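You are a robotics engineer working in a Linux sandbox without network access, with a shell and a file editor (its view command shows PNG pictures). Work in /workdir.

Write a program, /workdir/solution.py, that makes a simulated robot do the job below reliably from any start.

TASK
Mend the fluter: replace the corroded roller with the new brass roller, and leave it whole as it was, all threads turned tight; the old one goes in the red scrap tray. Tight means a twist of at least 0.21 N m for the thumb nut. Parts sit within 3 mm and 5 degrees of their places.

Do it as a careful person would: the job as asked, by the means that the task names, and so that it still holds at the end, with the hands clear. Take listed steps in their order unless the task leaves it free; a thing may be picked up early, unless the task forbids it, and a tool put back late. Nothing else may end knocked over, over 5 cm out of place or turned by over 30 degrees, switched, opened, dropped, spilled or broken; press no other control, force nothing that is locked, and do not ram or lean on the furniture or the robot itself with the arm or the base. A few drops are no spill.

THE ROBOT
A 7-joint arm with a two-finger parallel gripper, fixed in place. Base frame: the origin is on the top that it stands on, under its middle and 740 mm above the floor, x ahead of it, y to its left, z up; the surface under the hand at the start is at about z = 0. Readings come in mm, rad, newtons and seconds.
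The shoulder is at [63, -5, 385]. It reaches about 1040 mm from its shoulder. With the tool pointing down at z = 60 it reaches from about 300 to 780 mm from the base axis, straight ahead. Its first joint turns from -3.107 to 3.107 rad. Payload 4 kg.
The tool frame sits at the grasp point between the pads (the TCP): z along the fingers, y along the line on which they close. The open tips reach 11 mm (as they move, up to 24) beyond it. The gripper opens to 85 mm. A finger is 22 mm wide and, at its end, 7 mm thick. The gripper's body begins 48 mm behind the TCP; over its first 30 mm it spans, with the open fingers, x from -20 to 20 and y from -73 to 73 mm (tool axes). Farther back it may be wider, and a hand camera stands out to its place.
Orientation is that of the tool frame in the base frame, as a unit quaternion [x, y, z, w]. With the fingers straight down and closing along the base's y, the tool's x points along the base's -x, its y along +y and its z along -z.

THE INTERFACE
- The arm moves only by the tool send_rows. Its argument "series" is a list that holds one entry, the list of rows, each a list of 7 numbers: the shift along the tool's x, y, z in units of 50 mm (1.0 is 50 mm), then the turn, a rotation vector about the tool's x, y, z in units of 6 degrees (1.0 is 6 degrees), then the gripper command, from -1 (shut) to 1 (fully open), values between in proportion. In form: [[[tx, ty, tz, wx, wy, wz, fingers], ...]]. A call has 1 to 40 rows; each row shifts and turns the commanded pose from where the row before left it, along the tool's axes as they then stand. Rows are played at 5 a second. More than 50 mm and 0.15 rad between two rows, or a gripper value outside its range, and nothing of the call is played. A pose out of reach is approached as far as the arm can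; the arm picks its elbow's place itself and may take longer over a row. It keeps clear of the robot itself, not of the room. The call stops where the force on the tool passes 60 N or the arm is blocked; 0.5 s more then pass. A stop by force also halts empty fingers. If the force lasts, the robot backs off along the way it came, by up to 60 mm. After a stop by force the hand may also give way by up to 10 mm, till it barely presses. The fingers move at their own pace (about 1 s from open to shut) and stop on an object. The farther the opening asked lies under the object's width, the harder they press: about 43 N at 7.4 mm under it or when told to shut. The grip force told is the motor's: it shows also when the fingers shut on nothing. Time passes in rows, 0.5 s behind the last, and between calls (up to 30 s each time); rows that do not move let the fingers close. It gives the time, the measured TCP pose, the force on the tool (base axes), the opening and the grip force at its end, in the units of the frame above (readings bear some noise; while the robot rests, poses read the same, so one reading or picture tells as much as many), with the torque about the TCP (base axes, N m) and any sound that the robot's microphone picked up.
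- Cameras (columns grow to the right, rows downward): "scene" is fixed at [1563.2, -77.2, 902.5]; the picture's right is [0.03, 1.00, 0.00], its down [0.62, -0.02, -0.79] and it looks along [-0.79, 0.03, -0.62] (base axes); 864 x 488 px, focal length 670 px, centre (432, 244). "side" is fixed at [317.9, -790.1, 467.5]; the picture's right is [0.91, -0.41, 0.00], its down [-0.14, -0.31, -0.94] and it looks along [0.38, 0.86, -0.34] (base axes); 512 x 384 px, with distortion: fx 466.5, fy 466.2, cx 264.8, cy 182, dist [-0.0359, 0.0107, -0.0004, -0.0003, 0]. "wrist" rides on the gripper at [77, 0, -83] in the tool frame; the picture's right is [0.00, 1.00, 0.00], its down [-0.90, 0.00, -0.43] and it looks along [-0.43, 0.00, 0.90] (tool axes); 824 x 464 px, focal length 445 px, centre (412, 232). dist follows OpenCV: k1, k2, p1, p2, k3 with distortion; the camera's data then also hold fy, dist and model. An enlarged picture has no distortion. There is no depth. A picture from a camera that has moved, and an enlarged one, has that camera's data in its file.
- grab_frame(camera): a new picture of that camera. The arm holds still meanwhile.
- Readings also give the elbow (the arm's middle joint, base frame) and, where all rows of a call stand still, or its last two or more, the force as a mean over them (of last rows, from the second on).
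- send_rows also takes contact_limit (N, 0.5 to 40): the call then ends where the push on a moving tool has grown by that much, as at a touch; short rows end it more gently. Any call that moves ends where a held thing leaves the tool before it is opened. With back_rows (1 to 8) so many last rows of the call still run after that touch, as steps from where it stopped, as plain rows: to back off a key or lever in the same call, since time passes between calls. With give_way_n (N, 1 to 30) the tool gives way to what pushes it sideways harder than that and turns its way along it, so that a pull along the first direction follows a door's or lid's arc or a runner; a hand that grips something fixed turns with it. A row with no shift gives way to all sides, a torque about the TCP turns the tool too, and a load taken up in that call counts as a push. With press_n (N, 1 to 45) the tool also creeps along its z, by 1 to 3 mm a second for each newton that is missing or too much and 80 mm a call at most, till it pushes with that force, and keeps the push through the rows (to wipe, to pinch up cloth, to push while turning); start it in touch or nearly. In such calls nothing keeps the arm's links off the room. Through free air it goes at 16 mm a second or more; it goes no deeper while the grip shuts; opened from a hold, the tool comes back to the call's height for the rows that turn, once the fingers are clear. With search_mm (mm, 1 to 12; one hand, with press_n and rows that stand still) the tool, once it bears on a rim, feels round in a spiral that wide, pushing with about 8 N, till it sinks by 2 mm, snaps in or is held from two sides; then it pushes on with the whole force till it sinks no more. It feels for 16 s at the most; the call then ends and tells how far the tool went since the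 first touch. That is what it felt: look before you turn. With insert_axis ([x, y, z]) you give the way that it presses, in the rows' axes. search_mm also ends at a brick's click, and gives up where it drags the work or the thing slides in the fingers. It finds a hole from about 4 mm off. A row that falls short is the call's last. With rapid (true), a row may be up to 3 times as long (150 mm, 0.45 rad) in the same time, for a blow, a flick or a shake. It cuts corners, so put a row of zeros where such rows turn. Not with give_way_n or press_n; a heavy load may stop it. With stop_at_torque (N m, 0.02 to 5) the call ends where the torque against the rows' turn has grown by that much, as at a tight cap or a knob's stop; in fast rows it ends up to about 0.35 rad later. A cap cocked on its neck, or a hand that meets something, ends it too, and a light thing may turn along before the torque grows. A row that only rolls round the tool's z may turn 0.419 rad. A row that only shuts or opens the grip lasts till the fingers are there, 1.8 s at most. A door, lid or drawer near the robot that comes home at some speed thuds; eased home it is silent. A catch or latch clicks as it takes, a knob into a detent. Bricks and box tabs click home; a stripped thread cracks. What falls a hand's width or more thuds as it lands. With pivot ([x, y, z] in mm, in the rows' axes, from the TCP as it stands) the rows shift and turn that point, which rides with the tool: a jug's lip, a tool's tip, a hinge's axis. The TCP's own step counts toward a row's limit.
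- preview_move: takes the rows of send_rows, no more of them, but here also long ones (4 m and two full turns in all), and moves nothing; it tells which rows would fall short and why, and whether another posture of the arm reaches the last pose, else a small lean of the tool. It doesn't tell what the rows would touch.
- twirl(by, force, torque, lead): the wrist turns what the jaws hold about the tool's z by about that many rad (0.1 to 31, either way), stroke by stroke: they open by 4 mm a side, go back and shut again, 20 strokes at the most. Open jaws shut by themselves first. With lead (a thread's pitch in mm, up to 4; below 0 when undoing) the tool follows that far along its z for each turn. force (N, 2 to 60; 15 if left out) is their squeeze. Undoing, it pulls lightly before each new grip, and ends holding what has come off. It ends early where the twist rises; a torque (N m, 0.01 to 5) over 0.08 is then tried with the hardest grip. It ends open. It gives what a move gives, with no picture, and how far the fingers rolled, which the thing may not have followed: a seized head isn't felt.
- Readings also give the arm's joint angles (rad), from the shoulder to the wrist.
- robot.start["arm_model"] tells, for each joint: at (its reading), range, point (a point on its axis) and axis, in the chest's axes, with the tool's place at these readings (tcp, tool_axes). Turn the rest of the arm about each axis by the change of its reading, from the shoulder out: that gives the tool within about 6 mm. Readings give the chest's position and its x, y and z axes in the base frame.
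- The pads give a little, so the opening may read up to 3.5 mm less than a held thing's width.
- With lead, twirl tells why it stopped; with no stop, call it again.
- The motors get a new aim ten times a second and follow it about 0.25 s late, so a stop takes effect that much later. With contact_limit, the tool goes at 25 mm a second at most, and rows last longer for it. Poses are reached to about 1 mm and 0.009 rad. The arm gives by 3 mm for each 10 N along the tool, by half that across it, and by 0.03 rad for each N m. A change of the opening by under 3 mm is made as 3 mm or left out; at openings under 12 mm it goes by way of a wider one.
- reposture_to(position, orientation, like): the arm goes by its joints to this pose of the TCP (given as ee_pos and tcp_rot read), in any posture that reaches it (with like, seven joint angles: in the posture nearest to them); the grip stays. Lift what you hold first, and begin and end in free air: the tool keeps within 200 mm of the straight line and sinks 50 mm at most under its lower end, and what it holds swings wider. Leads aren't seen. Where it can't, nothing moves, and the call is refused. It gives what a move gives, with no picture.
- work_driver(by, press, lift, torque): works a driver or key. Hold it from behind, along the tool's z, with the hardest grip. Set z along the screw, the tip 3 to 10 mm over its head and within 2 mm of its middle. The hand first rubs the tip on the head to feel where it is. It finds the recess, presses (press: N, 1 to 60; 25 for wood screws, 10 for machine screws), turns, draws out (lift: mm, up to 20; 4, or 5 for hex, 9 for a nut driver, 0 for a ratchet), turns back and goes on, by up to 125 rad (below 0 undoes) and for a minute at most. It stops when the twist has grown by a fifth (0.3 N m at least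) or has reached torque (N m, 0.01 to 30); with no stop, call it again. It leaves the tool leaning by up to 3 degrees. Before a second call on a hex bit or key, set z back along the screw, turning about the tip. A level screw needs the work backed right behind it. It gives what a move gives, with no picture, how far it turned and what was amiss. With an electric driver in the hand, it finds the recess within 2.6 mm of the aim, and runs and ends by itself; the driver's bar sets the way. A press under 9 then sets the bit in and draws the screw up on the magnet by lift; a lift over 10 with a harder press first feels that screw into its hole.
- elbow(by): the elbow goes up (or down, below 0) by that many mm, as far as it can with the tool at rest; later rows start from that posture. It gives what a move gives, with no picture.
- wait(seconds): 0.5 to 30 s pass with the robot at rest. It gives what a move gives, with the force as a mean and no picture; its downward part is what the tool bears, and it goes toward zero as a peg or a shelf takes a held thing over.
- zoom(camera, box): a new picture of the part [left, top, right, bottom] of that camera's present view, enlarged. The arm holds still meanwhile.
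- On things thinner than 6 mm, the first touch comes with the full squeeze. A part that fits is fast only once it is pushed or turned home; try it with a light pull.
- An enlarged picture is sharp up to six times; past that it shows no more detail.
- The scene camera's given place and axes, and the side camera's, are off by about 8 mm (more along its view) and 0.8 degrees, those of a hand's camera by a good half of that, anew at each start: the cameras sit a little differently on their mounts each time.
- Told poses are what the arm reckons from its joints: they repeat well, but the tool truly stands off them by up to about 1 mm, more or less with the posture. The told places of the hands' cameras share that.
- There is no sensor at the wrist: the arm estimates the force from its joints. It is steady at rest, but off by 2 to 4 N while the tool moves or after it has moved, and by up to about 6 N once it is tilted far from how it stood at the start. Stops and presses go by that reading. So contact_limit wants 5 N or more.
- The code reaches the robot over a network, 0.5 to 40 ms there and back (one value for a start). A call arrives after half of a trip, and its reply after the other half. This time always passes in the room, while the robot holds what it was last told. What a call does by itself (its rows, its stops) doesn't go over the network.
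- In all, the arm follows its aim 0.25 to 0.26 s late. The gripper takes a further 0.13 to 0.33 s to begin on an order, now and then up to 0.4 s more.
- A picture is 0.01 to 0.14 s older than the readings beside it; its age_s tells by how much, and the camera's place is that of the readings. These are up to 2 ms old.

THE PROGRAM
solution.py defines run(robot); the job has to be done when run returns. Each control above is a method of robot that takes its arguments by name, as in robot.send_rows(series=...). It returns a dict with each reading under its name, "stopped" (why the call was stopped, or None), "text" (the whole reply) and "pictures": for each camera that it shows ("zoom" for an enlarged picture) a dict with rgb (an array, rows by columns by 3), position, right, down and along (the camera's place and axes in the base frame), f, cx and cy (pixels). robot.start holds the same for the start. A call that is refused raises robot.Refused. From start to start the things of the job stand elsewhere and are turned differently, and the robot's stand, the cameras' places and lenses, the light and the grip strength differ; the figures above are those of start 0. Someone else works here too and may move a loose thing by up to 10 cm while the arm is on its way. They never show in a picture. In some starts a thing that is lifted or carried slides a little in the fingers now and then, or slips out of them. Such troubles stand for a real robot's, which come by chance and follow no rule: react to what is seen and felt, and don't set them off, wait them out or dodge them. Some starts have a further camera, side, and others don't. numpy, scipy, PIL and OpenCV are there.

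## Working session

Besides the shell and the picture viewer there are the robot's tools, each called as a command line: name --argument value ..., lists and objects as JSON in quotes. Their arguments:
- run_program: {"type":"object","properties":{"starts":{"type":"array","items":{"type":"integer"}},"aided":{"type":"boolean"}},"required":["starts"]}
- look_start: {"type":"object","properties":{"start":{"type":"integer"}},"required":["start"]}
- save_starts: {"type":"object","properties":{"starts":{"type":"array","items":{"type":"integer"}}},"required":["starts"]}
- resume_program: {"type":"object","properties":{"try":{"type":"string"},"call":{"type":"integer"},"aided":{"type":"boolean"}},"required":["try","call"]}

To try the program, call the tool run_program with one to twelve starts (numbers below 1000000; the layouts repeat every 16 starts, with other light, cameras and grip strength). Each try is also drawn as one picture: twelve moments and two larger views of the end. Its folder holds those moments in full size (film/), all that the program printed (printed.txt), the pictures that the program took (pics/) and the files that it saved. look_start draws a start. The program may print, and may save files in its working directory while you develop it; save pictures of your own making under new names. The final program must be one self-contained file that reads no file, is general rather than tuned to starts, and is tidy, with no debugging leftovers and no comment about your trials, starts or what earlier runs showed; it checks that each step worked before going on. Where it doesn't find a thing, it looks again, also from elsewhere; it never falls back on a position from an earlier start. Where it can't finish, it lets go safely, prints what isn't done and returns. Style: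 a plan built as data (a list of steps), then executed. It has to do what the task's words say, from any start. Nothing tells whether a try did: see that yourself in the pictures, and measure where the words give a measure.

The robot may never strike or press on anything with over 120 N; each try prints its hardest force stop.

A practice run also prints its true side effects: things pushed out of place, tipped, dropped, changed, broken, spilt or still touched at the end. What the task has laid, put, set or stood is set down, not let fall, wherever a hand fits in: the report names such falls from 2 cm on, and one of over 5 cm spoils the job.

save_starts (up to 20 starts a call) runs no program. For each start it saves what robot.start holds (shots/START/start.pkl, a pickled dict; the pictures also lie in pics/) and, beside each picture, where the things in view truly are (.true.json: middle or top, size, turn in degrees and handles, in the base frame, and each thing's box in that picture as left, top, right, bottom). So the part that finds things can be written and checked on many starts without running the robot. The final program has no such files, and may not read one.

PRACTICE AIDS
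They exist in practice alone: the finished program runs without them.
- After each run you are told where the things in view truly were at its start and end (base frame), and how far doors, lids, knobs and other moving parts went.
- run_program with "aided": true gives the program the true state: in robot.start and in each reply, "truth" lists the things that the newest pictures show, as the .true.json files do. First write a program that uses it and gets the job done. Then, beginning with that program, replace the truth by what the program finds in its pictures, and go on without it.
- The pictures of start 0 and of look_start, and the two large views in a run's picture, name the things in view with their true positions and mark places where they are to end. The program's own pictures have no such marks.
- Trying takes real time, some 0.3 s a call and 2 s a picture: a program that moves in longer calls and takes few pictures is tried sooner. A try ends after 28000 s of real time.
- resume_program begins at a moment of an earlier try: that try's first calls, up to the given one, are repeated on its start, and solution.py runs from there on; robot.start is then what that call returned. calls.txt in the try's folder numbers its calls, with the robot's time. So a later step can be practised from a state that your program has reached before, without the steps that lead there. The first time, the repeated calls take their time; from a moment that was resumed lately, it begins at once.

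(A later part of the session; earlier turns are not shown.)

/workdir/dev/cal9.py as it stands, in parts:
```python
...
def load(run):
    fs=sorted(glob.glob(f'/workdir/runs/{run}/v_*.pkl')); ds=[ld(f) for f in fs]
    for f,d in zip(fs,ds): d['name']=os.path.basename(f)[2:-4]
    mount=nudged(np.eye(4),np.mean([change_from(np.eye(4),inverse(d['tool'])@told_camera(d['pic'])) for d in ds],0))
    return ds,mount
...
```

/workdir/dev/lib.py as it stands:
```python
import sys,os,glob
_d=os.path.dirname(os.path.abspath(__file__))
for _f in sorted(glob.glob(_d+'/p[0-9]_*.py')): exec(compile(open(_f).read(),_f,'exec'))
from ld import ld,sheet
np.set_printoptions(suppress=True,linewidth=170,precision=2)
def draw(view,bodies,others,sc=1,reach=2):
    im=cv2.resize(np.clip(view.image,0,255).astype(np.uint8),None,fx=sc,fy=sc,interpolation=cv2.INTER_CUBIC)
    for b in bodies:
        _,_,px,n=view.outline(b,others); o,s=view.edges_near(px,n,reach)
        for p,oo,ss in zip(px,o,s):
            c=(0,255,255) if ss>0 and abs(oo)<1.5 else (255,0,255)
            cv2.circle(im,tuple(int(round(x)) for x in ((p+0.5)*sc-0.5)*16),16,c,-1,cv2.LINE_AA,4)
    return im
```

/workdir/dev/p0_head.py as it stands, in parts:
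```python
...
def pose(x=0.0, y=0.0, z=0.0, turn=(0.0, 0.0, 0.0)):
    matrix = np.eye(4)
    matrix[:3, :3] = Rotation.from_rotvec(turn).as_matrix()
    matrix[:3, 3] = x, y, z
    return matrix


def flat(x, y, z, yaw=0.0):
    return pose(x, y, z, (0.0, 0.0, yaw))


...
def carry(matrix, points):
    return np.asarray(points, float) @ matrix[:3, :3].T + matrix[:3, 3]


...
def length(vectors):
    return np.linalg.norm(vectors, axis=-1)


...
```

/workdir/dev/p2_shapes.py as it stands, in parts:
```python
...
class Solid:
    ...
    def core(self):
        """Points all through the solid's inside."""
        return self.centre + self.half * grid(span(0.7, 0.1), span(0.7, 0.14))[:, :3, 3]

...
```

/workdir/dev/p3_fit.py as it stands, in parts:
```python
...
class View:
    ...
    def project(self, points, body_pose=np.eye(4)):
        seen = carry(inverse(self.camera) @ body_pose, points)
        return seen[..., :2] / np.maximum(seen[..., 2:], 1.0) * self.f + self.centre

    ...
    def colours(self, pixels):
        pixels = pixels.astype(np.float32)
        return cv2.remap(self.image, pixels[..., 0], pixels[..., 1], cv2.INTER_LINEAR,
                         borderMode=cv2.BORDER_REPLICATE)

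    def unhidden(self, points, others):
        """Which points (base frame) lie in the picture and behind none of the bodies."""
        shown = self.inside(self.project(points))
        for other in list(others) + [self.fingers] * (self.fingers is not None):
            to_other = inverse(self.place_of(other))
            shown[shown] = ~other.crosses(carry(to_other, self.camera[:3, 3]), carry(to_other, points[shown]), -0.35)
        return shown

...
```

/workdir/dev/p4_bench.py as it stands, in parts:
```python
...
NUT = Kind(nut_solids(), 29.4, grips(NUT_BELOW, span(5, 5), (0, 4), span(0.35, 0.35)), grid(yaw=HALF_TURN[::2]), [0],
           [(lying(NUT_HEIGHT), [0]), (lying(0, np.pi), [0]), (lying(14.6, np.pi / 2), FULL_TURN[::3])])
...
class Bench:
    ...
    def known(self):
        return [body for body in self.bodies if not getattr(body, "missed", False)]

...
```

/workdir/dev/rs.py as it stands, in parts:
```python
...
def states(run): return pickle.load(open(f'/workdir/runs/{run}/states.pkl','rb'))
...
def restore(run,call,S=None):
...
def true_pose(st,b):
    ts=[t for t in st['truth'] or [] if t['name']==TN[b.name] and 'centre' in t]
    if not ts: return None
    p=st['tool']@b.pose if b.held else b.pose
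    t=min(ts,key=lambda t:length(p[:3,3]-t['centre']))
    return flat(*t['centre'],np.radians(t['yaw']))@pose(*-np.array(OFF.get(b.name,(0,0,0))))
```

```bash
cd /workdir/dev; cat /tmp/d2.py; echo ------; cat bench.py; echo ------; cat hooks.py; echo -----; cat x_drop.py; echo ----; cat rs.py; cat build.py; cat lg.sh; cat /tmp/sub.py
```

```text
import sys; sys.path.insert(0,'/workdir/dev')
from rs import *
import re
preds={'brass':is_brass,'g':is_brass_or_glare}
rows=[]
for run in sorted(os.listdir('/workdir/runs')):
    if not re.match('0(14|20|21)',run) or not os.path.exists(f'/workdir/runs/{run}/states.pkl'): continue
    S=states(run)
    for c in sorted(S)[4::2]:
        try: j,v,st=restore(run,c,S)
        except Exception as e: continue
        if v is None: continue
        b=j.bench
        for t in st['truth'] or []:
            if t['name']!='thumb nut' or 'centre' not in t or t.get('tilt',0)>3: continue
            part=b.named['far nut']
            if any(p.held for p in b.parts): continue
            P=flat(*t['centre'])@pose(z=7); solid=part.solids[0]
            pts=carry(P,solid.centre+solid.half*grid(span(0.8,0.1),span(0.7,0.14))[:,:3,3])
            pts=pts[v.unhidden(pts,[x for x in b.known() if getattr(x,'kind',None) is not NUT])]
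            if len(pts)<120: continue
            col=v.colours(v.project(pts)[None])[0]
            rows.append((run,c,[p(*col.T).mean() for p in preds.values()],np.median(col,axis=0)))
A=np.array([r[2] for r in rows]); print(len(A))
for k,n in enumerate(preds): print(n,np.percentile(A[:,k],[0,1,2,5,10,50]))
for r in sorted(rows,key=lambda r:r[2][1])[:12]: print(r[0],r[1],np.round(r[2],2),r[3])
------
# offline benchmark of the search for fallen parts
from rs import *
import re,time
def events(runs):
    for run in runs:
        f=f'/workdir/runs/{run}/log.txt'
        if not os.path.exists(f): continue
        grabs=[int(l.split()[0]) for l in open(f'/workdir/runs/{run}/calls.txt') if 'grab_frame' in l]
        cur=None
        for l in open(f):
            m=re.match(r'\s*(\d+)\s+\S+\s+spot (.*?) (\d) \d\.\d\d',l)
            if not m or m[2]=='tray': continue
            c,n=int(m[1]),int(m[3])
            if c not in grabs: continue
            if n==2:
                if cur: yield cur
                cur=(run,m[2],[grabs[grabs.index(c)-1],c])
            elif cur: cur[2].append(c)
        if cur: yield cur
def judge(st,part):
    ts=[t for t in st['truth'] or [] if t['name']==TN[part.name] and 'centre' in t]
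    if not ts: return None,'unseen'
    c=carry(part.pose,OFF.get(part.name,(0,0,0))); t=min(ts,key=lambda t:length(c-t['centre']))
    e=length(c-t['centre']); tilt=np.degrees(tilt_of(part.pose))
    ok=e<5 and (abs(tilt-t.get('tilt',0))<12 or 'roller' in part.name)
    return ok,'err %.1f tilt %.0f/%.0f at %s'%(e,tilt,t.get('tilt',0),np.round(carry(inverse(st['bodies']['board']['pose']),t['centre'])))
def play(ev,verbose=False):
    run,name,calls=ev; S=states(run); views=[]; out=[]; t0=time.time()
    j,_,st=restore(run,calls[0],S); part=j.bench.named[name]
    for c in calls:
        _,v,st=restore(run,c,S); views.append(v)
        if len(views)>1:
            e=j.bench.spot(part,views[-4:]); ok,txt=judge(st,part); out.append('%.2f%s'%(e,'+' if ok else '-'))
            if e>CLEARLY_SEEN: break
    return '%s %s %-16s %s/%d %s %s %.0fs'%('ok  ' if ok else 'FAIL',run,name,calls[0],len(calls),' '.join(out),txt,time.time()-t0)
if __name__=='__main__':
    from multiprocessing import Pool
    cv2.setNumThreads(1)
    runs=sorted(r for r in os.listdir('/workdir/runs') if re.search(sys.argv[1],r))
    evs=[e for e in events(runs) if len(sys.argv)<3 or re.search(sys.argv[2],'%s %s'%(e[1],e[2][0]))]
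    with Pool(2) as p:
        for r in p.imap(play,evs): print(r,flush=True)
------

# ---------------- development hooks (not part of the final program) ----------------
import pickle, time, traceback
_D = dict(job=None, n=0, truth=None, calls=0)
_TN = {'yoke': 'green yoke', 'top roller': 'top roller', 'corroded roller': 'corroded roller', 'brass roller': 'new brass roller',
       'tray': 'red scrap tray', 'frame': 'fluter frame', 'knob-side nut': 'thumb nut', 'far nut': 'thumb nut'}
_OFF = {'yoke': (0, 0, -10.75), 'top roller': (9.5, 0, 0), 'tray': (0, 0, 13), 'frame': (0, 0, 60), 'knob-side nut': (0, 0, -7), 'far nut': (0, 0, -7)}
def _r(v, d=1): return [round(float(x), d) for x in v]
def _log(*x):
    with open('log.txt', 'a') as f: print('%4d %6.1f' % (_D['calls'], _D['job'].arm.reading['clock']), *x, file=f)
def _loc(m):
    m = inverse(_D['job'].bench.board.pose) @ m
    return _r([*m[:3, 3], np.degrees(yaw_of(m)), np.degrees(np.arcsin(np.clip(m[2, 0], -1, 1)))])
def _err(b):
    j = _D['job']; p = j.arm.pose @ b.pose if b.held else b.pose
    ts = [t for t in (_D['truth'] or []) if t['name'] == _TN[b.name] and 'centre' in t]
    if not ts: return ''
    c = carry(p, _OFF.get(b.name, (0, 0, 0)))
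    t = min(ts, key=lambda t: length(c - t['centre']))
    e = j.bench.board.pose[:3, :3].T @ (c - t['centre'])
    return 'ERR %s yaw %.1f tilt %s' % (_r(e), np.degrees(wrap(2 * (yaw_of(p) - np.radians(t['yaw']))) / 2), t.get('tilt'))
class _Spy:
    def __init__(s, robot): s._r = robot; s.start = robot.start; s.Refused = robot.Refused
    def __getattr__(s, name):
        f = getattr(s._r, name)
        def g(**k):
            try: r = f(**k)
            except s.Refused as e:
                _log('   REFUSED', name, str(e)[:300]); raise
            _D['calls'] += 1
            if 'joint angles' in r:
                a = np.array(r['joint angles']); _D['lo'] = np.minimum(_D.get('lo', a), a); _D['hi'] = np.maximum(_D.get('hi', a), a)
            if r.get('pictures') and 'truth' in r: _D['truth'] = r['truth']
            if name == 'twirl': _log('   twirl', r['text'][r['text'].find('fingers rolled'):].replace('\n', ' | ')[:200], r['ee_pos'])
            elif name == 'reposture_to': _log('   REPOSTURE', _D.get('joints'), '->', r['joint angles'], r['stopped'])
            elif r.get('stopped') and 'changed by as much' not in r['stopped']: _log('   STOP', r['stopped'][:140], r['ft_force'])
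            elif 'out of reach' in r['text']: _log('   REACH', [l for l in r['text'].split('\n') if 'out of reach' in l])
            _D['joints'] = r.get('joint angles', _D.get('joints'))
            if 'sound' in r['text']: _log('   SOUND', [l for l in r['text'].split('\n') if 'sound' in l])
            return r
        return g
def _wrap(cls, name, after=None, before=None):
    f = getattr(cls, name)
    def g(self, *a, **k):
        if before: before(self, *a, **k)
        try: r = f(self, *a, **k)
        except Trouble as e:
            if not getattr(e, 'told', 0): _log('!! TROUBLE in', name, e, _loc(_D['job'].arm.pose), _D['job'].arm.width); e.told = 1
            raise
        if after: after(self, r, *a, **k)
        return r
    g.__name__ = name; setattr(cls, name, g)
def _state():
    j = _D['job']; b = j.bench
    return dict(bodies={x.name: {k: v for k, v in x.__dict__.items() if k in ('pose', 'held', 'seat', 'missed', 'hemmed_in')} for x in b.bodies}, mounts=list(b.mounts), mount_error=b.mount_error,
                aim=j.arm.aim, opening=j.arm.opening, doubt=j.arm.doubt, tool=j.arm.pose, width=j.arm.width, truth=_D['truth'], step=_D.get('step'))
_STATES = {}
def _save():
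    _STATES[_D['calls']] = copy.deepcopy(_state()); pickle.dump(_STATES, open('states.pkl', 'wb'))
_wrap(Bench, 'look', lambda s, r: _save())
_wrap(Bench, 'survey', lambda s, r, g: _log('survey', r, _r([*s.board.pose[:2, 3], np.degrees(yaw_of(s.board.pose))]), 'E', _r(change_from(np.eye(4), s.mount_error) * [1, 1, 1, 1e3, 1e3, 1e3]), _err(s.frame)))
_wrap(Bench, 'spot', lambda s, r, t, *a: _log('  spot', t.name, len(a[0]), '%.2f' % r, _loc(t.pose), 'up %.2f' % t.pose[2, 2], _err(t)))
_wrap(Job, 'inspect', lambda s, r, t: _log('  inspect', t.name, '%.2f' % r, _loc(t.pose), _err(t), '| F', _loc(s.bench.frame.pose)[:4], _err(s.bench.frame)[:30]))
_wrap(Bench, 'measure_held', lambda s, r, p, v: _log('  held', p.name, '%.2f' % r, _r([*p.pose[:3, 3], np.degrees(np.arcsin(p.pose[2, 0]))]), _err(p)))
_wrap(Arm, 'feel', lambda s, r, *a, **k: _log('    feel', r, _loc(s.pose), 'goal z %.1f' % a[0][2, 3], s.reading['ft_force']))
_wrap(Job, 'close_on', lambda s, r, p, *a: _log('    grip', s.arm.width, s.arm.reading['gripper_force'], _loc(s.arm.pose)) if p.kind is not NUT or p.seat is None or SEATS[p.seat].on != 'frame' else 0)
_wrap(Job, 'comes_off', lambda s, r: _log('    comes_off', r, _loc(s.arm.pose)))
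_wrap(Job, 'lower', lambda s, r, p, seat: _log('  lower', p.name, seat, r, '| F', _loc(s.bench.frame.pose)[:4], _err(s.bench.frame)[:30]))
_wrap(Job, 'draw_clear', lambda s, r, p: _log('  draw_clear', p.name, _loc(p.pose), _loc(s.arm.pose)))
_wrap(Job, 'reach_for', before=lambda s, p, g: _log('    grasp cost %.1f clash %.1f' % g[:2], _r([*g.in_hand[:3, 3], np.degrees(np.arcsin(g.in_hand[2, 0]))]), 'open', g.opening, 'lean %.0f' % np.degrees(np.pi - tilt_of(g.hand))))
_wrap(Job, 'turn_over', lambda s, r, p, g, rel: _log('  turn_over', _loc(rel), _loc(p.pose), 'up %.2f' % p.pose[2, 2], _r(s.arm.reading['joint angles'], 2)))
_wrap(Job, 'touch_top', lambda s, r, p: _log('  touch_top %.1f' % r, s.arm.reading['ft_force']))
for _n in ('find', 'lift', 'put', 'take', 'recover'): _wrap(Job, _n)
_init = Job.__init__
def _job_init(self, robot):
    _init(self, robot); _D['job'] = self
    if RESUME:
        st = pickle.loads(RESUME); _D['calls'] = RESUME_CALL
        for n, d in st['bodies'].items(): self.bench.named[n].__dict__.update(d)
        self.bench.mounts, self.bench.mount_error = st['mounts'], st['mount_error']
        self.arm.aim, self.arm.opening, self.arm.doubt = st['aim'], st['opening'], st['doubt']
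        del PLAN[:st['step']]; _D['step'] = st['step'] - 1
Job.__init__ = _job_init
_attempt = Job.attempt
def _job_attempt(self, action, *things):
    _D['step'] = _D.get('step', -1) + 1
    _log('STEP', _D['step'], action.__name__, *things, _r(self.arm.reading['joint angles'], 1)); _save()
    r = _attempt(self, action, *things)
    if r is not None: _log('!! FAILED', r)
    return r
Job.attempt = _job_attempt
_run = run
def run(robot):
    _D['truth'] = robot.start.get('truth')
    try: _run(_Spy(robot))
    except Exception: _log('!! CRASH', traceback.format_exc()); raise
    _log('END', _r(_D['lo'], 2), _r(_D['hi'], 2))
-----

# deliberate drops: once in each carrying step, at a random point of the way
_DR = dict(step=None, left=None, rng=None, open_from=None)
_play = Arm.play
def _drop_play(self, poses, free=True, **options):
    j = _D['job']; part = j.held if j else None
    if _DR['rng'] is None: _DR['rng'] = np.random.default_rng(int(abs(sum(self.robot.start['pictures']['wrist']['rgb'].sum(axis=(0, 1))))) + SEED)
    if part is not None and _DR['step'] != _D['step'] and not (_D['step'] in (2, 4)) :
        _DR['step'] = _D['step']
        total = {1: 260, 3: 260, 11: 270, 13: 270, 5: 420, 10: 420, 6: 440, 9: 440, 7: 520, 8: 440}.get(_D['step'], 0)
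        _DR['left'] = _DR['rng'].uniform(15, total) if total and _DR['rng'].uniform() < CHANCE else None
    if part is None or _DR['left'] is None: return _play(self, poses, free, **options)
    way = np.cumsum(length(np.diff([p[:3, 3] for p in [self.aim] + poses], axis=0)))
    if way[-1] < _DR['left']:
        _DR['left'] -= way[-1]; return _play(self, poses, free, **options)
    k = int(np.searchsorted(way, _DR['left'])); _DR['left'] = None
    path = [self.aim] + poses[:k + 2]
    rows = [self.row(a, b) for a, b in zip(path, path[1:])]
    for r in rows[k:]: r[6] = min(1.0, 2 * (part.kind.width + 22) / 85 - 1)
    rows += [[0, 0, 0, 0, 0, 0, rows[-1][6]]] * 2
    self.robot.send_rows(series=[rows[:40]])
    self.adopt(self.robot.send_rows(series=[[[0, 0, 0, 0, 0, 0, rows[-1][6]]]]))
    self.opening = part.kind.width + 22
    _log('!! DROP', part.name, _loc(path[k + 1]))
    raise Trouble("dropped")
Arm.play = _drop_play
SEED = 2
CHANCE = 0.5
# a wrong belief about the tray, as if it had been moved
_att2 = Job.attempt
def _tray_attempt(self, action, *things):
    if things == ("corroded roller", "scrap tray") and action.__name__ == 'move':
        a = _DR['rng'].uniform(0, 6.28); self.bench.tray.pose = pose(80 * np.cos(a), 80 * np.sin(a)) @ self.bench.tray.pose
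    return _att2(self, action, *things)
Job.attempt = _tray_attempt
----
# replay saved states offline
from lib import *
import pickle,json,types
class FakeRobot:
    class Refused(Exception): pass
    def __init__(s): s.start=pickle.load(open('/workdir/shots/0/start.pkl','rb'))
def states(run): return pickle.load(open(f'/workdir/runs/{run}/states.pkl','rb'))
def picture(run,call):
    calls=[int(l.split()[0]) for l in open(f'/workdir/runs/{run}/calls.txt') if 'grab_frame' in l]
    fs=sorted((f for f in glob.glob(f'/workdir/runs/{run}/pics/*.json') if 'true' not in f and not os.path.basename(f).startswith('000')),key=lambda f:int(os.path.basename(f).split('_')[0]))
    if call not in calls: raise IndexError
    f=fs[calls.index(call)-len(calls)]; p=json.load(open(f))
    p['rgb']=cv2.imread(f[:-4]+'png')[...,::-1]; return p
def restore(run,call,S=None):
    st=(S or states(run))[call]; j=Job(FakeRobot()); b=j.bench
    for n,d in st['bodies'].items(): b.named[n].__dict__.update(copy.deepcopy(d))
    b.mounts,b.mount_error=st['mounts'],st['mount_error']; j.arm.aim=st['aim']
    j.arm.reading=dict(j.arm.reading,ee_pos=st['tool'][:3,3],tcp_rot=Rotation.from_matrix(st['tool'][:3,:3]).as_quat(),width=st['width'])
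    try:
        v=View(picture(run,call),nudged(np.eye(4),np.median(b.mounts,axis=0)),st['width']); v.camera=v.told@b.mount_error
    except IndexError: v=None
    return j,v,st
TN={'yoke':'green yoke','top roller':'top roller','corroded roller':'corroded roller','brass roller':'new brass roller','tray':'red scrap tray','frame':'fluter frame','knob-side nut':'thumb nut','far nut':'thumb nut'}
OFF={'yoke':(0,0,-10.75),'top roller':(9.5,0,0),'tray':(0,0,13),'frame':(0,0,60),'knob-side nut':(0,0,-7),'far nut':(0,0,-7)}
def true_pose(st,b):
    ts=[t for t in st['truth'] or [] if t['name']==TN[b.name] and 'centre' in t]
    if not ts: return None
    p=st['tool']@b.pose if b.held else b.pose
    t=min(ts,key=lambda t:length(p[:3,3]-t['centre']))
    return flat(*t['centre'],np.radians(t['yaw']))@pose(*-np.array(OFF.get(b.name,(0,0,0))))
import glob,sys,pickle,os
d=os.path.dirname(os.path.abspath(__file__))
s='\n'.join(open(f).read().strip('\n')+'\n\n' for f in sorted(glob.glob(d+'/p[0-9]_*.py'))).rstrip('\n')+'\n'
a=sys.argv[1:]
if a[:1]!=['final']:
    if len(a)>=2 and a[0]!='-':
        st=pickle.load(open(f'{d}/../runs/{a[0]}/states.pkl','rb'))[int(a[1])]
        s+=f'RESUME={pickle.dumps(st)!r}\nRESUME_CALL={a[1]}\n'
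    else: s+='RESUME=None\n'
    s+=open(d+'/hooks.py').read()
    if len(a)>=3: s+=open(a[2]).read()
compile(s,'solution.py','exec')
open(d+'/../solution.py','w').write(s); print(len(s.split('\n')),'lines')
#!/bin/bash
# short log of a run
grep -E "${2:-STEP|DROP|spot|TROUBLE|draw_clear|STOP|REACH|REFUSED|REPOSTURE|turn_over|touch_top|FAILED|CRASH|held|lower}" /workdir/runs/$1/log.txt | sed -e 's/| F .*//' -e 's/ in lower dropped.*//' -e 's/, /,/g' | grep -v '!! TROUBLE$' | tr -s ' ' | cut -c1-150
def sub(f,a,b,n=1):
    s=open(f).read(); assert s.count(a)>=1,(f,a); assert n==0 or s.count(a)==n,(f,a,s.count(a)); open(f,'w').write(s.replace(a,b))
def between(f,a,b,new):
    s=open(f).read(); i=s.index(a); k=s.index(b,i) if b else len(s); open(f,'w').write(s[:i]+new+s[k:])
```

```bash
cd /workdir; ls runs | tail -50; df -h . | tail -1
```

```text
014_start13
014_start2
014_start3
014_start4
014_start5
014_start6
014_start7
014_start8
014_start9
015_start2
016_start2
017_start2
018_start2
019_start2
020_start0
020_start1
020_start10
020_start14
020_start15
020_start20
020_start3
020_start9
021_start14
021_start17
021_start18
021_start23
021_start24
021_start26
021_start3
021_start9
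022_start0
022_start10
022_start12
022_start14
022_start18
022_start23
022_start3
022_start5
023_start32
023_start33
023_start34
023_start35
023_start36
023_start37
023_start38
023_start39
023_start40
023_start41
023_start42
023_start43
/dev/vda        252G  3.9G   78G   5% /
```

```bash
cat > /tmp/d3.py <<'EOF'
import sys; sys.path.insert(0,'/workdir/dev')
from rs import *
import re,pickle
from multiprocessing import Pool
def one(run):
    rows=[]
    S=states(run)
    for c in sorted(S)[4:]:
        try: j,v,st=restore(run,c,S)
        except Exception as e: continue
        if v is None: continue
        b=j.bench
        if any(p.held for p in b.parts): continue
        for t in st['truth'] or []:
            if 'centre' not in t: continue
            part=b.named['far nut']; solid=part.solids[0]
            if t['name']=='thumb nut' and t.get('tilt',0)<3:
                P=flat(*t['centre'])@pose(z=7); others=[x for x in b.known() if getattr(x,'kind',None) is not NUT]; k='nut'
            elif t['name']=='corroded roller':
                P=flat(*t['centre'])@pose(z=7); others=[x for x in b.known() if x.name!='corroded roller' and getattr(x,'kind',None) is not NUT]; k='old'
            else: continue
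            pts=carry(P,solid.core()); pts=pts[v.unhidden(pts,others)]
            if len(pts)<120: continue
            rows.append((k,run,c,v.colours(v.project(pts)[None])[0]))
    return rows
if __name__=='__main__':
    cv2.setNumThreads(1)
    runs=[r for r in sorted(os.listdir('/workdir/runs')) if re.match('0(14|20|21|22)',r) and os.path.exists(f'/workdir/runs/{r}/states.pkl')]
    with Pool(2) as p: rows=sum(p.map(one,runs),[])
    pickle.dump(rows,open('/tmp/cols.pkl','wb')); print(len(rows))
EOF
cd /workdir/dev; time OMP_NUM_THREADS=1 python3 /tmp/d3.py
cat > /tmp/d4.py <<'EOF'
import pickle,numpy as np
rows=pickle.load(open('/tmp/cols.pkl','rb'))
preds={'now':lambda r,g,b:(r>0.95*g)&(g>0.58*r)&((b<0.7*g)|(b>200)),
'a':lambda r,g,b:(r>0.95*g)&(g>0.5*r)&((b<0.5*g)|(g>190)),
'b':lambda r,g,b:(r>0.95*g)&(g>0.6*r)&((b<0.55*g)|(g>190)),
'c':lambda r,g,b:(r>0.95*g)&(g>0.65*r)&((b<0.6*g)|(g>190)),
'd':lambda r,g,b:(r>0.95*g)&(g>0.58*r)&((b<0.5*g)|(g>170)),
'verd':lambda r,g,b:g>1.05*r}
for n,p in preds.items():
    for k in ('nut','old'):
        A=np.array([p(*r[3].T).mean() for r in rows if r[0]==k])
        print(n,k,len(A),np.round(np.percentile(A,[0,1,2,5,10,50,90,95,99,100]),2))
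EOF
python3 /tmp/d4.py
```

```text
1943
now nut 1637 [0.15 0.42 0.54 0.68 0.78 0.94 0.99 1.   1.   1.  ]
now old 306 [0.   0.   0.   0.   0.01 0.21 0.59 0.65 0.74 0.88]
a nut 1637 [0.23 0.79 0.87 0.9  0.92 0.96 0.99 1.   1.   1.  ]
a old 306 [0.   0.   0.   0.   0.   0.   0.   0.01 0.03 0.35]
b nut 1637 [0.04 0.24 0.61 0.86 0.89 0.93 0.98 0.99 0.99 1.  ]
b old 306 [0.   0.   0.   0.   0.   0.   0.01 0.01 0.03 0.35]
c nut 1637 [0.   0.01 0.02 0.14 0.69 0.91 0.96 0.97 0.98 1.  ]
c old 306 [0.   0.   0.   0.   0.   0.   0.01 0.01 0.05 0.35]
d nut 1637 [0.13 0.56 0.81 0.88 0.9  0.94 0.98 0.99 1.   1.  ]
d old 306 [0.   0.   0.   0.   0.   0.   0.01 0.02 0.08 0.47]
verd nut 1637 [0.   0.   0.   0.   0.   0.   0.   0.01 0.02 0.72]
verd old 306 [0.   0.   0.03 0.07 0.12 0.24 0.45 0.5  0.58 0.59]
real	1m26.232s
user	2m28.860s
sys	0m2.175s
```

```bash
cat > /tmp/d5.py <<'EOF'
import sys; sys.path.insert(0,'/workdir/dev')
from rs import *
import re,pickle
from multiprocessing import Pool
def one(run):
    rows=[]
    S=states(run)
    for c in sorted(S)[4::2]:
        try: j,v,st=restore(run,c,S)
        except Exception as e: continue
        if v is None: continue
        b=j.bench
        if any(p.held for p in b.parts): continue
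        for name in ('brass roller','corroded roller','top roller','tray'):
            part=b.named[name]; P=true_pose(st,part)
            if P is None or length(P[:3,3]-part.pose[:3,3])>4: continue
            pts=carry(part.pose,part.solids[part.tint[0]].core()); pts=pts[v.unhidden(pts,[x for x in b.known() if x is not part])]
            if len(pts)<30: continue
            rows.append((name,run,c,v.colours(v.project(pts)[None])[0]))
    return rows
if __name__=='__main__':
    cv2.setNumThreads(1)
    runs=[r for r in sorted(os.listdir('/workdir/runs')) if re.match('0(14|20|21|22)',r) and os.path.exists(f'/workdir/runs/{r}/states.pkl')]
    with Pool(2) as p: rows=sum(p.map(one,runs),[])
    preds={'brass':is_brass,'a':lambda r,g,b:(r>0.95*g)&(g>0.5*r)&((b<0.5*g)|(g>190)),'verd':is_verdigris,'red':is_red}
    for n,p in preds.items():
        for k in ('brass roller','corroded roller','top roller','tray'):
            A=np.array([p(*r[3].T).mean() for r in rows if r[0]==k])
            print(n,k,len(A),np.round(np.percentile(A,[0,1,2,5,10,50,90,95,99,100]),2))
EOF
cd /workdir/dev; time OMP_NUM_THREADS=1 python3 /tmp/d5.py
```

```text
brass brass roller 192 [0.5  0.56 0.57 0.64 0.67 1.   1.   1.   1.   1.  ]
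brass corroded roller 195 [0.   0.   0.   0.   0.   0.   0.09 0.17 0.35 0.54]
brass top roller 295 [0.   0.   0.   0.   0.   0.   0.01 0.1  0.33 0.43]
brass tray 190 [0.   0.   0.   0.   0.   0.   0.01 0.02 0.05 0.11]
a brass roller 192 [0.48 0.5  0.53 0.79 0.86 0.97 1.   1.   1.   1.  ]
a corroded roller 195 [0.   0.   0.   0.   0.   0.   0.05 0.09 0.25 0.35]
a top roller 295 [0.   0.   0.   0.   0.   0.   0.   0.05 0.2  0.24]
a tray 190 [0.   0.   0.   0.   0.   0.   0.   0.13 0.39 0.41]
verd brass roller 192 [0.   0.   0.   0.   0.   0.   0.   0.   0.1  0.39]
verd corroded roller 195 [0.   0.   0.   0.   0.02 0.28 0.45 0.49 0.64 0.66]
verd top roller 295 [0.   0.   0.   0.   0.   0.   0.04 0.11 0.84 0.9 ]
verd tray 190 [0.   0.   0.   0.   0.   0.   0.01 0.02 0.04 0.06]
red brass roller 192 [0. 0. 0. 0. 0. 0. 0. 0. 0. 0.]
red corroded roller 195 [0.   0.   0.   0.   0.   0.   0.   0.01 0.03 0.09]
red top roller 295 [0.   0.   0.01 0.2  0.34 0.93 1.   1.   1.   1.  ]
red tray 190 [0.04 0.04 0.06 0.37 0.51 0.93 1.   1.   1.   1.  ]
real	0m40.792s
user	1m12.916s
sys	0m0.890s
```

```bash
cd /workdir; dev/lg.sh 023_start37 'STEP|DROP|spot|TROUBLE|inspect|grasp|draw_clear|STOP|REACH|REFUSED|REPOSTURE|turn_over|touch_top|FAILED|CRASH|held|lower' | sed -n '/STEP 13/,$p' | head -80
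```

```text
 344 705.3 STEP 13 move far nut far stud [0.9,0.8,0.3,1.3,-0.3,1.0,0.2]
 348 711.5 inspect far nut 0.99 [-44.9,105.6,23.0,-0.0,-0.0] 
 348 711.5 grasp cost 0.0 clash -2.7 [0.0,-0.0,12.0,0.0] open 43.4 lean 0
 354 721.4 STOP stopped in row 2: the held thing left the tool; the commanded pose is now the measured one [-1.5,-0.3,-0.3]
 354 722.5 !! TROUBLE in lower the part slipped out of the fingers [-55.6,16.3,165.0,-60.0,-0.0] 0.0
 364 732.3 spot far nut 2 0.68 [195.3,-115.0,54.2,-179.7,-0.0] up -0.04 
 367 740.3 spot far nut 3 0.76 [195.7,-115.0,54.2,-179.7,-0.0] up -0.04 
 370 749.3 inspect far nut 0.70 [195.6,-115.3,54.1,-179.6,-0.0] 
 370 749.3 grasp cost 223.1 clash -10.0 [-0.0,-0.0,16.3,55.6] open 43.4 lean 36
 371 749.3 REACH ['out of reach,approached as far as the arm can: row 5 (row 5: joint 4 at its end (1 is at the shoulder); short by 4.0 mm and 0.052 r
 373 761.3 !! TROUBLE in reach_for the hand met something on its way down [95.3,-0.9,123.2,-89.8,-36.4] 43.5
 379 768.0 REPOSTURE [0.466,1.002,-0.522,0.592,-0.04,2.049,-0.869] -> [0.789,0.478,-0.017,1.314,0.01,1.351,-0.005] None
 382 774.1 inspect far nut 0.66 [195.7,-115.4,54.1,-179.6,-0.0] 
 389 780.2 spot far nut 2 0.78 [194.8,-116.1,53.4,179.9,0.0] up -0.12 
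 392 787.6 inspect far nut 0.83 [194.8,-117.1,53.3,180.0,0.0] 
 392 787.6 grasp cost 302.6 clash -9.0 [-0.3,-0.0,15.9,49.5] open 43.4 lean 49
 393 787.6 REACH ['out of reach,approached as far as the arm can: row 3 (row 3: joint 4 at its end (1 is at the shoulder); short by 5.0 mm and 0.052 r
 394 789.7 REACH ['out of reach,approached as far as the arm can: row 1 (row 1: joint 4 at its end (1 is at the shoulder); short by 5.0 mm and 0.052 r
 394 791.0 !! TROUBLE in reach_for the arm does not get to where it should [149.6,-62.6,165.2,-56.6,-12.1] 43.1
 400 796.1 inspect far nut 0.85 [194.7,-117.4,53.4,179.8,0.0] 
 400 796.1 grasp cost 306.1 clash -9.2 [-0.3,-0.0,16.0,50.2] open 43.4 lean 50
 401 796.1 REACH ['out of reach,approached as far as the arm can: row 3 (row 3: joint 4 at its end (1 is at the shoulder); short by 6.0 mm and 0.052 r
 402 798.0 REACH ['out of reach,approached as far as the arm can: row 1 (row 1: joint 4 at its end (1 is at the shoulder); short by 6.0 mm and 0.052 r
 402 798.9 !! TROUBLE in reach_for the arm does not get to where it should [149.8,-64.5,164.2,-56.7,-11.8] 44.1
 408 804.0 inspect far nut 0.84 [194.7,-117.3,53.5,179.8,0.0] 
 408 804.0 grasp cost 307.7 clash -9.3 [-0.3,-0.0,16.0,50.4] open 43.4 lean 50
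 409 804.0 REACH ['out of reach,approached as far as the arm can: row 3 (row 3: joint 4 at its end (1 is at the shoulder); short by 6.0 mm and 0.052 r
 410 806.0 REACH ['out of reach,approached as far as the arm can: row 1 (row 1: joint 4 at its end (1 is at the shoulder); short by 6.0 mm and 0.052 r
 410 806.9 !! TROUBLE in reach_for the arm does not get to where it should [149.5,-64.4,165.4,-56.7,-11.8] 43.5
 416 812.2 inspect far nut 0.82 [194.7,-117.4,53.6,179.8,0.0] 
 416 812.2 grasp cost 307.7 clash -9.4 [-0.3,-0.0,16.0,50.5] open 43.4 lean 50
 417 812.2 REACH ['out of reach,approached as far as the arm can: row 3 (row 3: joint 4 at its end (1 is at the shoulder); short by 6.0 mm and 0.052 r
 418 814.1 REACH ['out of reach,approached as far as the arm can: row 1 (row 1: joint 4 at its end (1 is at the shoulder); short by 6.0 mm and 0.052 r
 418 815.1 !! TROUBLE in reach_for the arm does not get to where it should [149.3,-64.0,164.5,-57.1,-12.1] 43.1
 424 820.3 inspect far nut 0.78 [194.7,-116.9,53.8,179.9,0.0] 
 424 820.3 grasp cost 309.7 clash -9.7 [-0.3,-0.0,16.0,50.8] open 43.4 lean 51
 425 820.3 REACH ['out of reach,approached as far as the arm can: row 3 (row 3: joint 4 at its end (1 is at the shoulder); short by 6.0 mm and 0.052 r
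 426 822.2 REACH ['out of reach,approached as far as the arm can: row 1 (row 1: joint 4 at its end (1 is at the shoulder); short by 6.0 mm and 0.052 r
 426 823.2 !! TROUBLE in reach_for the arm does not get to where it should [148.9,-63.7,165.0,-56.6,-12.0] 44.1
 432 828.2 inspect far nut 0.84 [194.6,-116.4,54.0,179.9,0.0] 
 432 828.2 grasp cost 313.0 clash -8.5 [-0.2,-0.0,16.0,51.5] open 43.4 lean 52
 433 828.2 REACH ['out of reach,approached as far as the arm can: row 3 (row 3: joint 4 at its end (1 is at the shoulder); short by 9.0 mm and 0.07 ra
 434 830.2 REACH ['out of reach,approached as far as the arm can: row 1 (row 1: joint 4 at its end (1 is at the shoulder); short by 6.0 mm and 0.052 r
 434 831.2 !! TROUBLE in reach_for the arm does not get to where it should [151.4,-65.3,163.9,-55.9,-11.4] 43.5
 440 836.3 inspect far nut 0.86 [194.4,-116.3,54.1,179.8,0.0] 
 440 836.3 grasp cost 314.8 clash -8.7 [-0.2,-0.0,16.1,51.9] open 43.4 lean 52
 441 836.3 REACH ['out of reach,approached as far as the arm can: row 3 (row 3: joint 4 at its end (1 is at the shoulder); short by 6.0 mm and 0.052 r
 442 838.1 REACH ['out of reach,approached as far as the arm can: row 1 (row 1: joint 4 at its end (1 is at the shoulder); short by 6.0 mm and 0.052 r
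 442 839.2 !! TROUBLE in reach_for the arm does not get to where it should [150.8,-64.9,164.2,-55.9,-11.6] 44.1
 448 844.4 inspect far nut 0.85 [194.4,-116.3,54.2,179.8,0.0] 
 448 844.4 grasp cost 315.5 clash -8.8 [-0.2,-0.0,16.1,52.1] open 43.4 lean 52
 449 844.4 REACH ['out of reach,approached as far as the arm can: row 3 (row 3: joint 4 at its end (1 is at the shoulder); short by 6.0 mm and 0.052 r
 450 846.3 REACH ['out of reach,approached as far as the arm can: row 1 (row 1: joint 4 at its end (1 is at the shoulder); short by 6.0 mm and 0.052 r
 450 847.3 !! TROUBLE in reach_for the arm does not get to where it should [151.5,-64.7,164.8,-56.1,-11.6] 44.1
 456 852.2 inspect far nut 0.86 [194.3,-116.3,54.3,179.8,0.0] 
 456 852.2 grasp cost 315.3 clash -8.9 [-0.2,-0.0,16.1,52.0] open 43.4 lean 52
 457 852.2 REACH ['out of reach,approached as far as the arm can: row 3 (row 3: joint 4 at its end (1 is at the shoulder); short by 6.0 mm and 0.052 r
 458 854.0 REACH ['out of reach,approached as far as the arm can: row 1 (row 1: joint 4 at its end (1 is at the shoulder); short by 6.0 mm and 0.052 r
 458 855.1 !! TROUBLE in reach_for the arm does not get to where it should [151.3,-65.1,165.0,-55.8,-11.5] 43.5
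 464 860.4 inspect far nut 0.86 [194.3,-116.5,54.3,179.8,0.0] 
 464 860.4 grasp cost 315.7 clash -8.9 [-0.2,-0.0,16.1,52.1] open 43.4 lean 52
 465 860.4 REACH ['out of reach,approached as far as the arm can: row 3 (row 3: joint 4 at its end (1 is at the shoulder); short by 5.0 mm and 0.052 r
 466 862.5 REACH ['out of reach,approached as far as the arm can: row 1 (row 1: joint 4 at its end (1 is at the shoulder); short by 6.0 mm and 0.052 r
 466 863.5 !! TROUBLE in reach_for the arm does not get to where it should [150.5,-64.7,165.2,-56.1,-11.8] 43.5
 466 863.5 !! FAILED the arm does not get to where it should
 466 863.5 STEP 14 recover [0.8,1.4,0.4,0.0,-0.4,1.9,-0.2]
```

```bash
cd /workdir; cat runs/02[0-3]*/log.txt | grep -A4 "grasp cost" | awk '/grasp cost/{c=$5; l=$0} /grip /{if(c!=""){print c, "grip", $4; c=""}} /TROUBLE/{if(c!=""){print c, "TROUBLE", $6,$7,$8,$9,$10,$11; c=""}}' | sort -n | tail -50
```

```text
2.9 grip 30.1
3.0 grip 28.7
3.3 grip 28.8
3.4 TROUBLE reach_for the arm does not reach
3.4 grip 28.7
3.4 grip 29.6
3.4 grip 53.9
3.4 grip 54.0
3.4 grip 54.0
3.4 grip 54.0
3.5 grip 29.9
3.6 TROUBLE reach_for the arm does not reach
3.8 TROUBLE reach_for the arm does not reach
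3.8 grip 54.1
4.0 grip 29.9
4.1 TROUBLE reach_for the arm does not reach
4.2 grip 25.5
4.2 grip 30.1
4.3 TROUBLE reach_for the arm does not reach
4.5 TROUBLE reach_for the arm does not reach
4.6 TROUBLE reach_for the arm does not reach
4.6 grip 28.7
4.6 grip 28.7
4.9 grip 29.7
5.1 TROUBLE reach_for the fingers met something on
5.1 grip 25.6
6.3 grip 28.9
7.4 grip 25.9
8.5 TROUBLE reach_for the hand met something on
12.0 grip 25.7
13.5 TROUBLE reach_for the fingers met something on
16.7 TROUBLE reach_for the fingers met something on
17.3 TROUBLE reach_for the hand met something on
18.9 TROUBLE reach_for the fingers met something on
22.8 TROUBLE close_on the far nut is not
25.0 grip 29.5
31.1 TROUBLE reach_for the fingers met something on
35.2 TROUBLE reach_for the fingers met something on
44.0 grip 54.0
223.1 TROUBLE reach_for the hand met something on
302.6 TROUBLE reach_for the arm does not get
306.1 TROUBLE reach_for the arm does not get
307.7 TROUBLE reach_for the arm does not get
307.7 TROUBLE reach_for the arm does not get
309.7 TROUBLE reach_for the arm does not get
313.0 TROUBLE reach_for the arm does not get
314.8 TROUBLE reach_for the arm does not get
315.3 TROUBLE reach_for the arm does not get
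315.5 TROUBLE reach_for the arm does not get
315.7 TROUBLE reach_for the arm does not get
```

```bash
cd /workdir; dev/lg.sh 023_start32 'STEP|DROP|spot|TROUBLE|inspect|grasp|draw_clear|STOP|feel|grip|turn_over|touch_top|FAILED|CRASH|held|lower' | awk '$1>=295 && $1<=345'; echo; dev/lg.sh 023_start34 'STEP|DROP|spot|TROUBLE|inspect|grasp|draw_clear|STOP|feel|grip|turn_over|touch_top|FAILED|CRASH|held|lower' | awk '$1>=240 && $1<=280'; cat /tmp/st.py
```

```text
 299 628.8 feel True [54.8,-17.1,136.9,-140.7,0.0] goal z 132.8 [0.7,-3.1,1.0]
 300 629.9 touch_top 113.1 [1.8,-1.0,1.7]
 304 634.5 inspect knob-side nut 0.92 [54.9,-17.4,113.1,-0.1,-0.0] 
 304 634.5 STEP 13 move far nut far stud [0.0,0.8,0.4,1.4,-0.3,1.0,0.3]
 306 639.7 feel False [-45.5,105.0,94.0,-50.3,-0.1] goal z 95.0 [0.4,-1.2,-1.0]
 308 640.4 inspect far nut 0.95 [-45.9,104.4,23.0,0.0,-0.0] 
 308 640.4 grasp cost 0.0 clash -2.7 [0.0,-0.0,12.0,0.0] open 43.4 lean 0
 309 642.4 feel False [-46.2,104.0,69.8,-50.3,-0.1] goal z 70.0 [-0.5,-0.8,1.3]
 310 644.7 feel False [-46.0,104.2,35.1,-49.9,-0.1] goal z 35.0 [0.5,-1.3,0.4]
 311 646.2 grip 28.8 39.5 [-45.9,104.2,35.0,-49.9,-0.1]
 316 652.0 held far nut 0.99 [-0.5,0.5,14.6,-3.1] 
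 317 652.9 feel False [-54.5,17.5,162.2,-60.1,3.0] goal z 162.7 [0.8,-1.0,2.6]
 318 657.8 feel True [-55.2,17.5,137.0,-60.1,3.0] goal z 131.7 [0.7,-0.5,2.5]
 318 657.8 lower far nut far stud True 
 323 662.2 inspect far nut 0.61 [-49.8,8.1,121.1,-0.1,-0.0] 
 330 669.5 spot far nut 2 0.92 [-48.4,6.3,116.9,38.6,4.3] up 0.58 
 333 676.5 inspect far nut 0.96 [-48.3,6.3,116.8,38.0,4.6] 
 333 676.5 grasp cost 0.6 clash -9.0 [4.0,-0.0,16.8,62.4] open 43.4 lean 8
 336 682.7 feel False [-51.7,11.5,132.9,-55.0,8.2] goal z 132.8 [1.0,-1.2,0.8]
 337 684.2 grip 29.1 39.6 [-51.3,11.7,132.8,-55.2,8.2]
 341 695.2 feel False [-97.3,100.2,60.9,-149.8,-27.4] goal z 60.4 [1.8,-2.5,1.5]
 342 698.7 feel True [-97.8,100.5,40.8,-149.8,-27.4] goal z 37.4 [-0.3,0.2,0.7]
 344 701.0 turn_over [-97.5,100.6,40.4,-150.0,-27.6] [-94.1,102.5,24.2,-127.3,-89.8] up 0.00 [-0.37,0.94,0.45,2.0,-1.13,0.9,-0.13]

 244 470.4 inspect yoke 0.75 [-1.0,-0.1,99.3,0.0,-0.0] 
 244 470.4 STEP 11 move knob-side nut knob-side stud [0.3,0.9,-0.6,1.5,0.6,0.9,0.4]
 246 475.9 feel False [43.1,105.4,94.5,-39.9,0.0] goal z 95.0 [-0.1,-0.3,1.7]
 248 476.6 inspect knob-side nut 0.98 [43.6,104.9,23.0,-0.0,-0.0] 
 248 476.6 grasp cost 0.0 clash -2.7 [0.0,-0.0,12.0,0.0] open 43.4 lean 0
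 249 478.5 feel False [43.3,105.8,69.6,-39.9,0.0] goal z 70.0 [-0.8,0.4,0.5]
 250 480.8 feel False [43.4,105.6,34.3,-39.9,0.0] goal z 35.0 [-0.3,0.2,1.1]
 251 482.3 grip 29.5 33.7 [43.3,105.5,34.2,-39.9,0.0]
 256 488.4 held knob-side nut 0.95 [-0.3,0.3,11.9,-0.0] 
 257 489.5 feel False [56.0,-17.1,159.3,-49.9,-0.1] goal z 160.0 [1.9,-0.7,1.5]
 258 494.0 feel True [54.9,-17.0,134.6,-49.9,-0.1] goal z 129.0 [-0.1,-0.6,1.2]
 258 494.0 lower knob-side nut knob-side stud True 
 263 498.2 inspect knob-side nut 0.27 [55.3,-17.5,121.1,0.0,-0.0] 
 270 504.2 spot knob-side nut 2 0.96 [27.3,21.8,100.2,89.9,0.0] up -1.00 
 273 512.6 inspect knob-side nut 0.92 [27.5,21.5,100.1,89.9,0.6] 
 273 512.6 grasp cost 3.3 clash -1.8 [-11.2,-0.0,23.4,55.1] open 43.4 lean 54
 275 518.1 feel False [-12.5,32.3,143.7,-15.0,54.3] goal z 143.2 [1.9,0.7,-1.2]
 276 520.4 feel False [15.2,25.1,123.4,-15.0,54.3] goal z 122.8 [2.3,0.0,-0.6]
 277 521.9 grip 28.8 34.0 [15.5,25.1,123.4,-15.0,54.3]
import re,glob,sys
rows=[]
for f in sorted(glob.glob('/workdir/runs/0[12]*/log.txt')):
    if not re.search(sys.argv[1],f): continue
    L=open(f).read().split('\n')
    for i,l in enumerate(L):
        if re.search(r'lower .* nut .* stud',l):
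            fe=[x for x in L[max(0,i-9):i] if 'feel' in x]; h=[x for x in L[max(0,i-12):i] if ' held ' in x]
            m=re.search(r'feel (\w+) \[([-\d.]+), ([-\d.]+), ([-\d.]+).*goal z ([\d.]+) \[(.*)\]',fe[-1])
            k=max(j for j in range(i) if ' held ' in L[j]); n=sum('feel' in x for x in L[k:i])
            nxt=next((x for x in L[i+1:i+6] if 'inspect' in x),'')
            e=re.search(r'nut (\d\.\d\d) \[([^\]]*)\]',nxt)
            rows.append((float(m[4])-float(m[5])-4,f.split('/')[3],l.split()[0],m[1],n-1,m[6],re.search(r'\[.*?\]',h[-1])[0],e[1] if e else '',(re.search(r'ERR \[.*?\]',h[-1]) or [''])[0]))
for r in sorted(rows): print('%.1f'%r[0],*r[1:])
```

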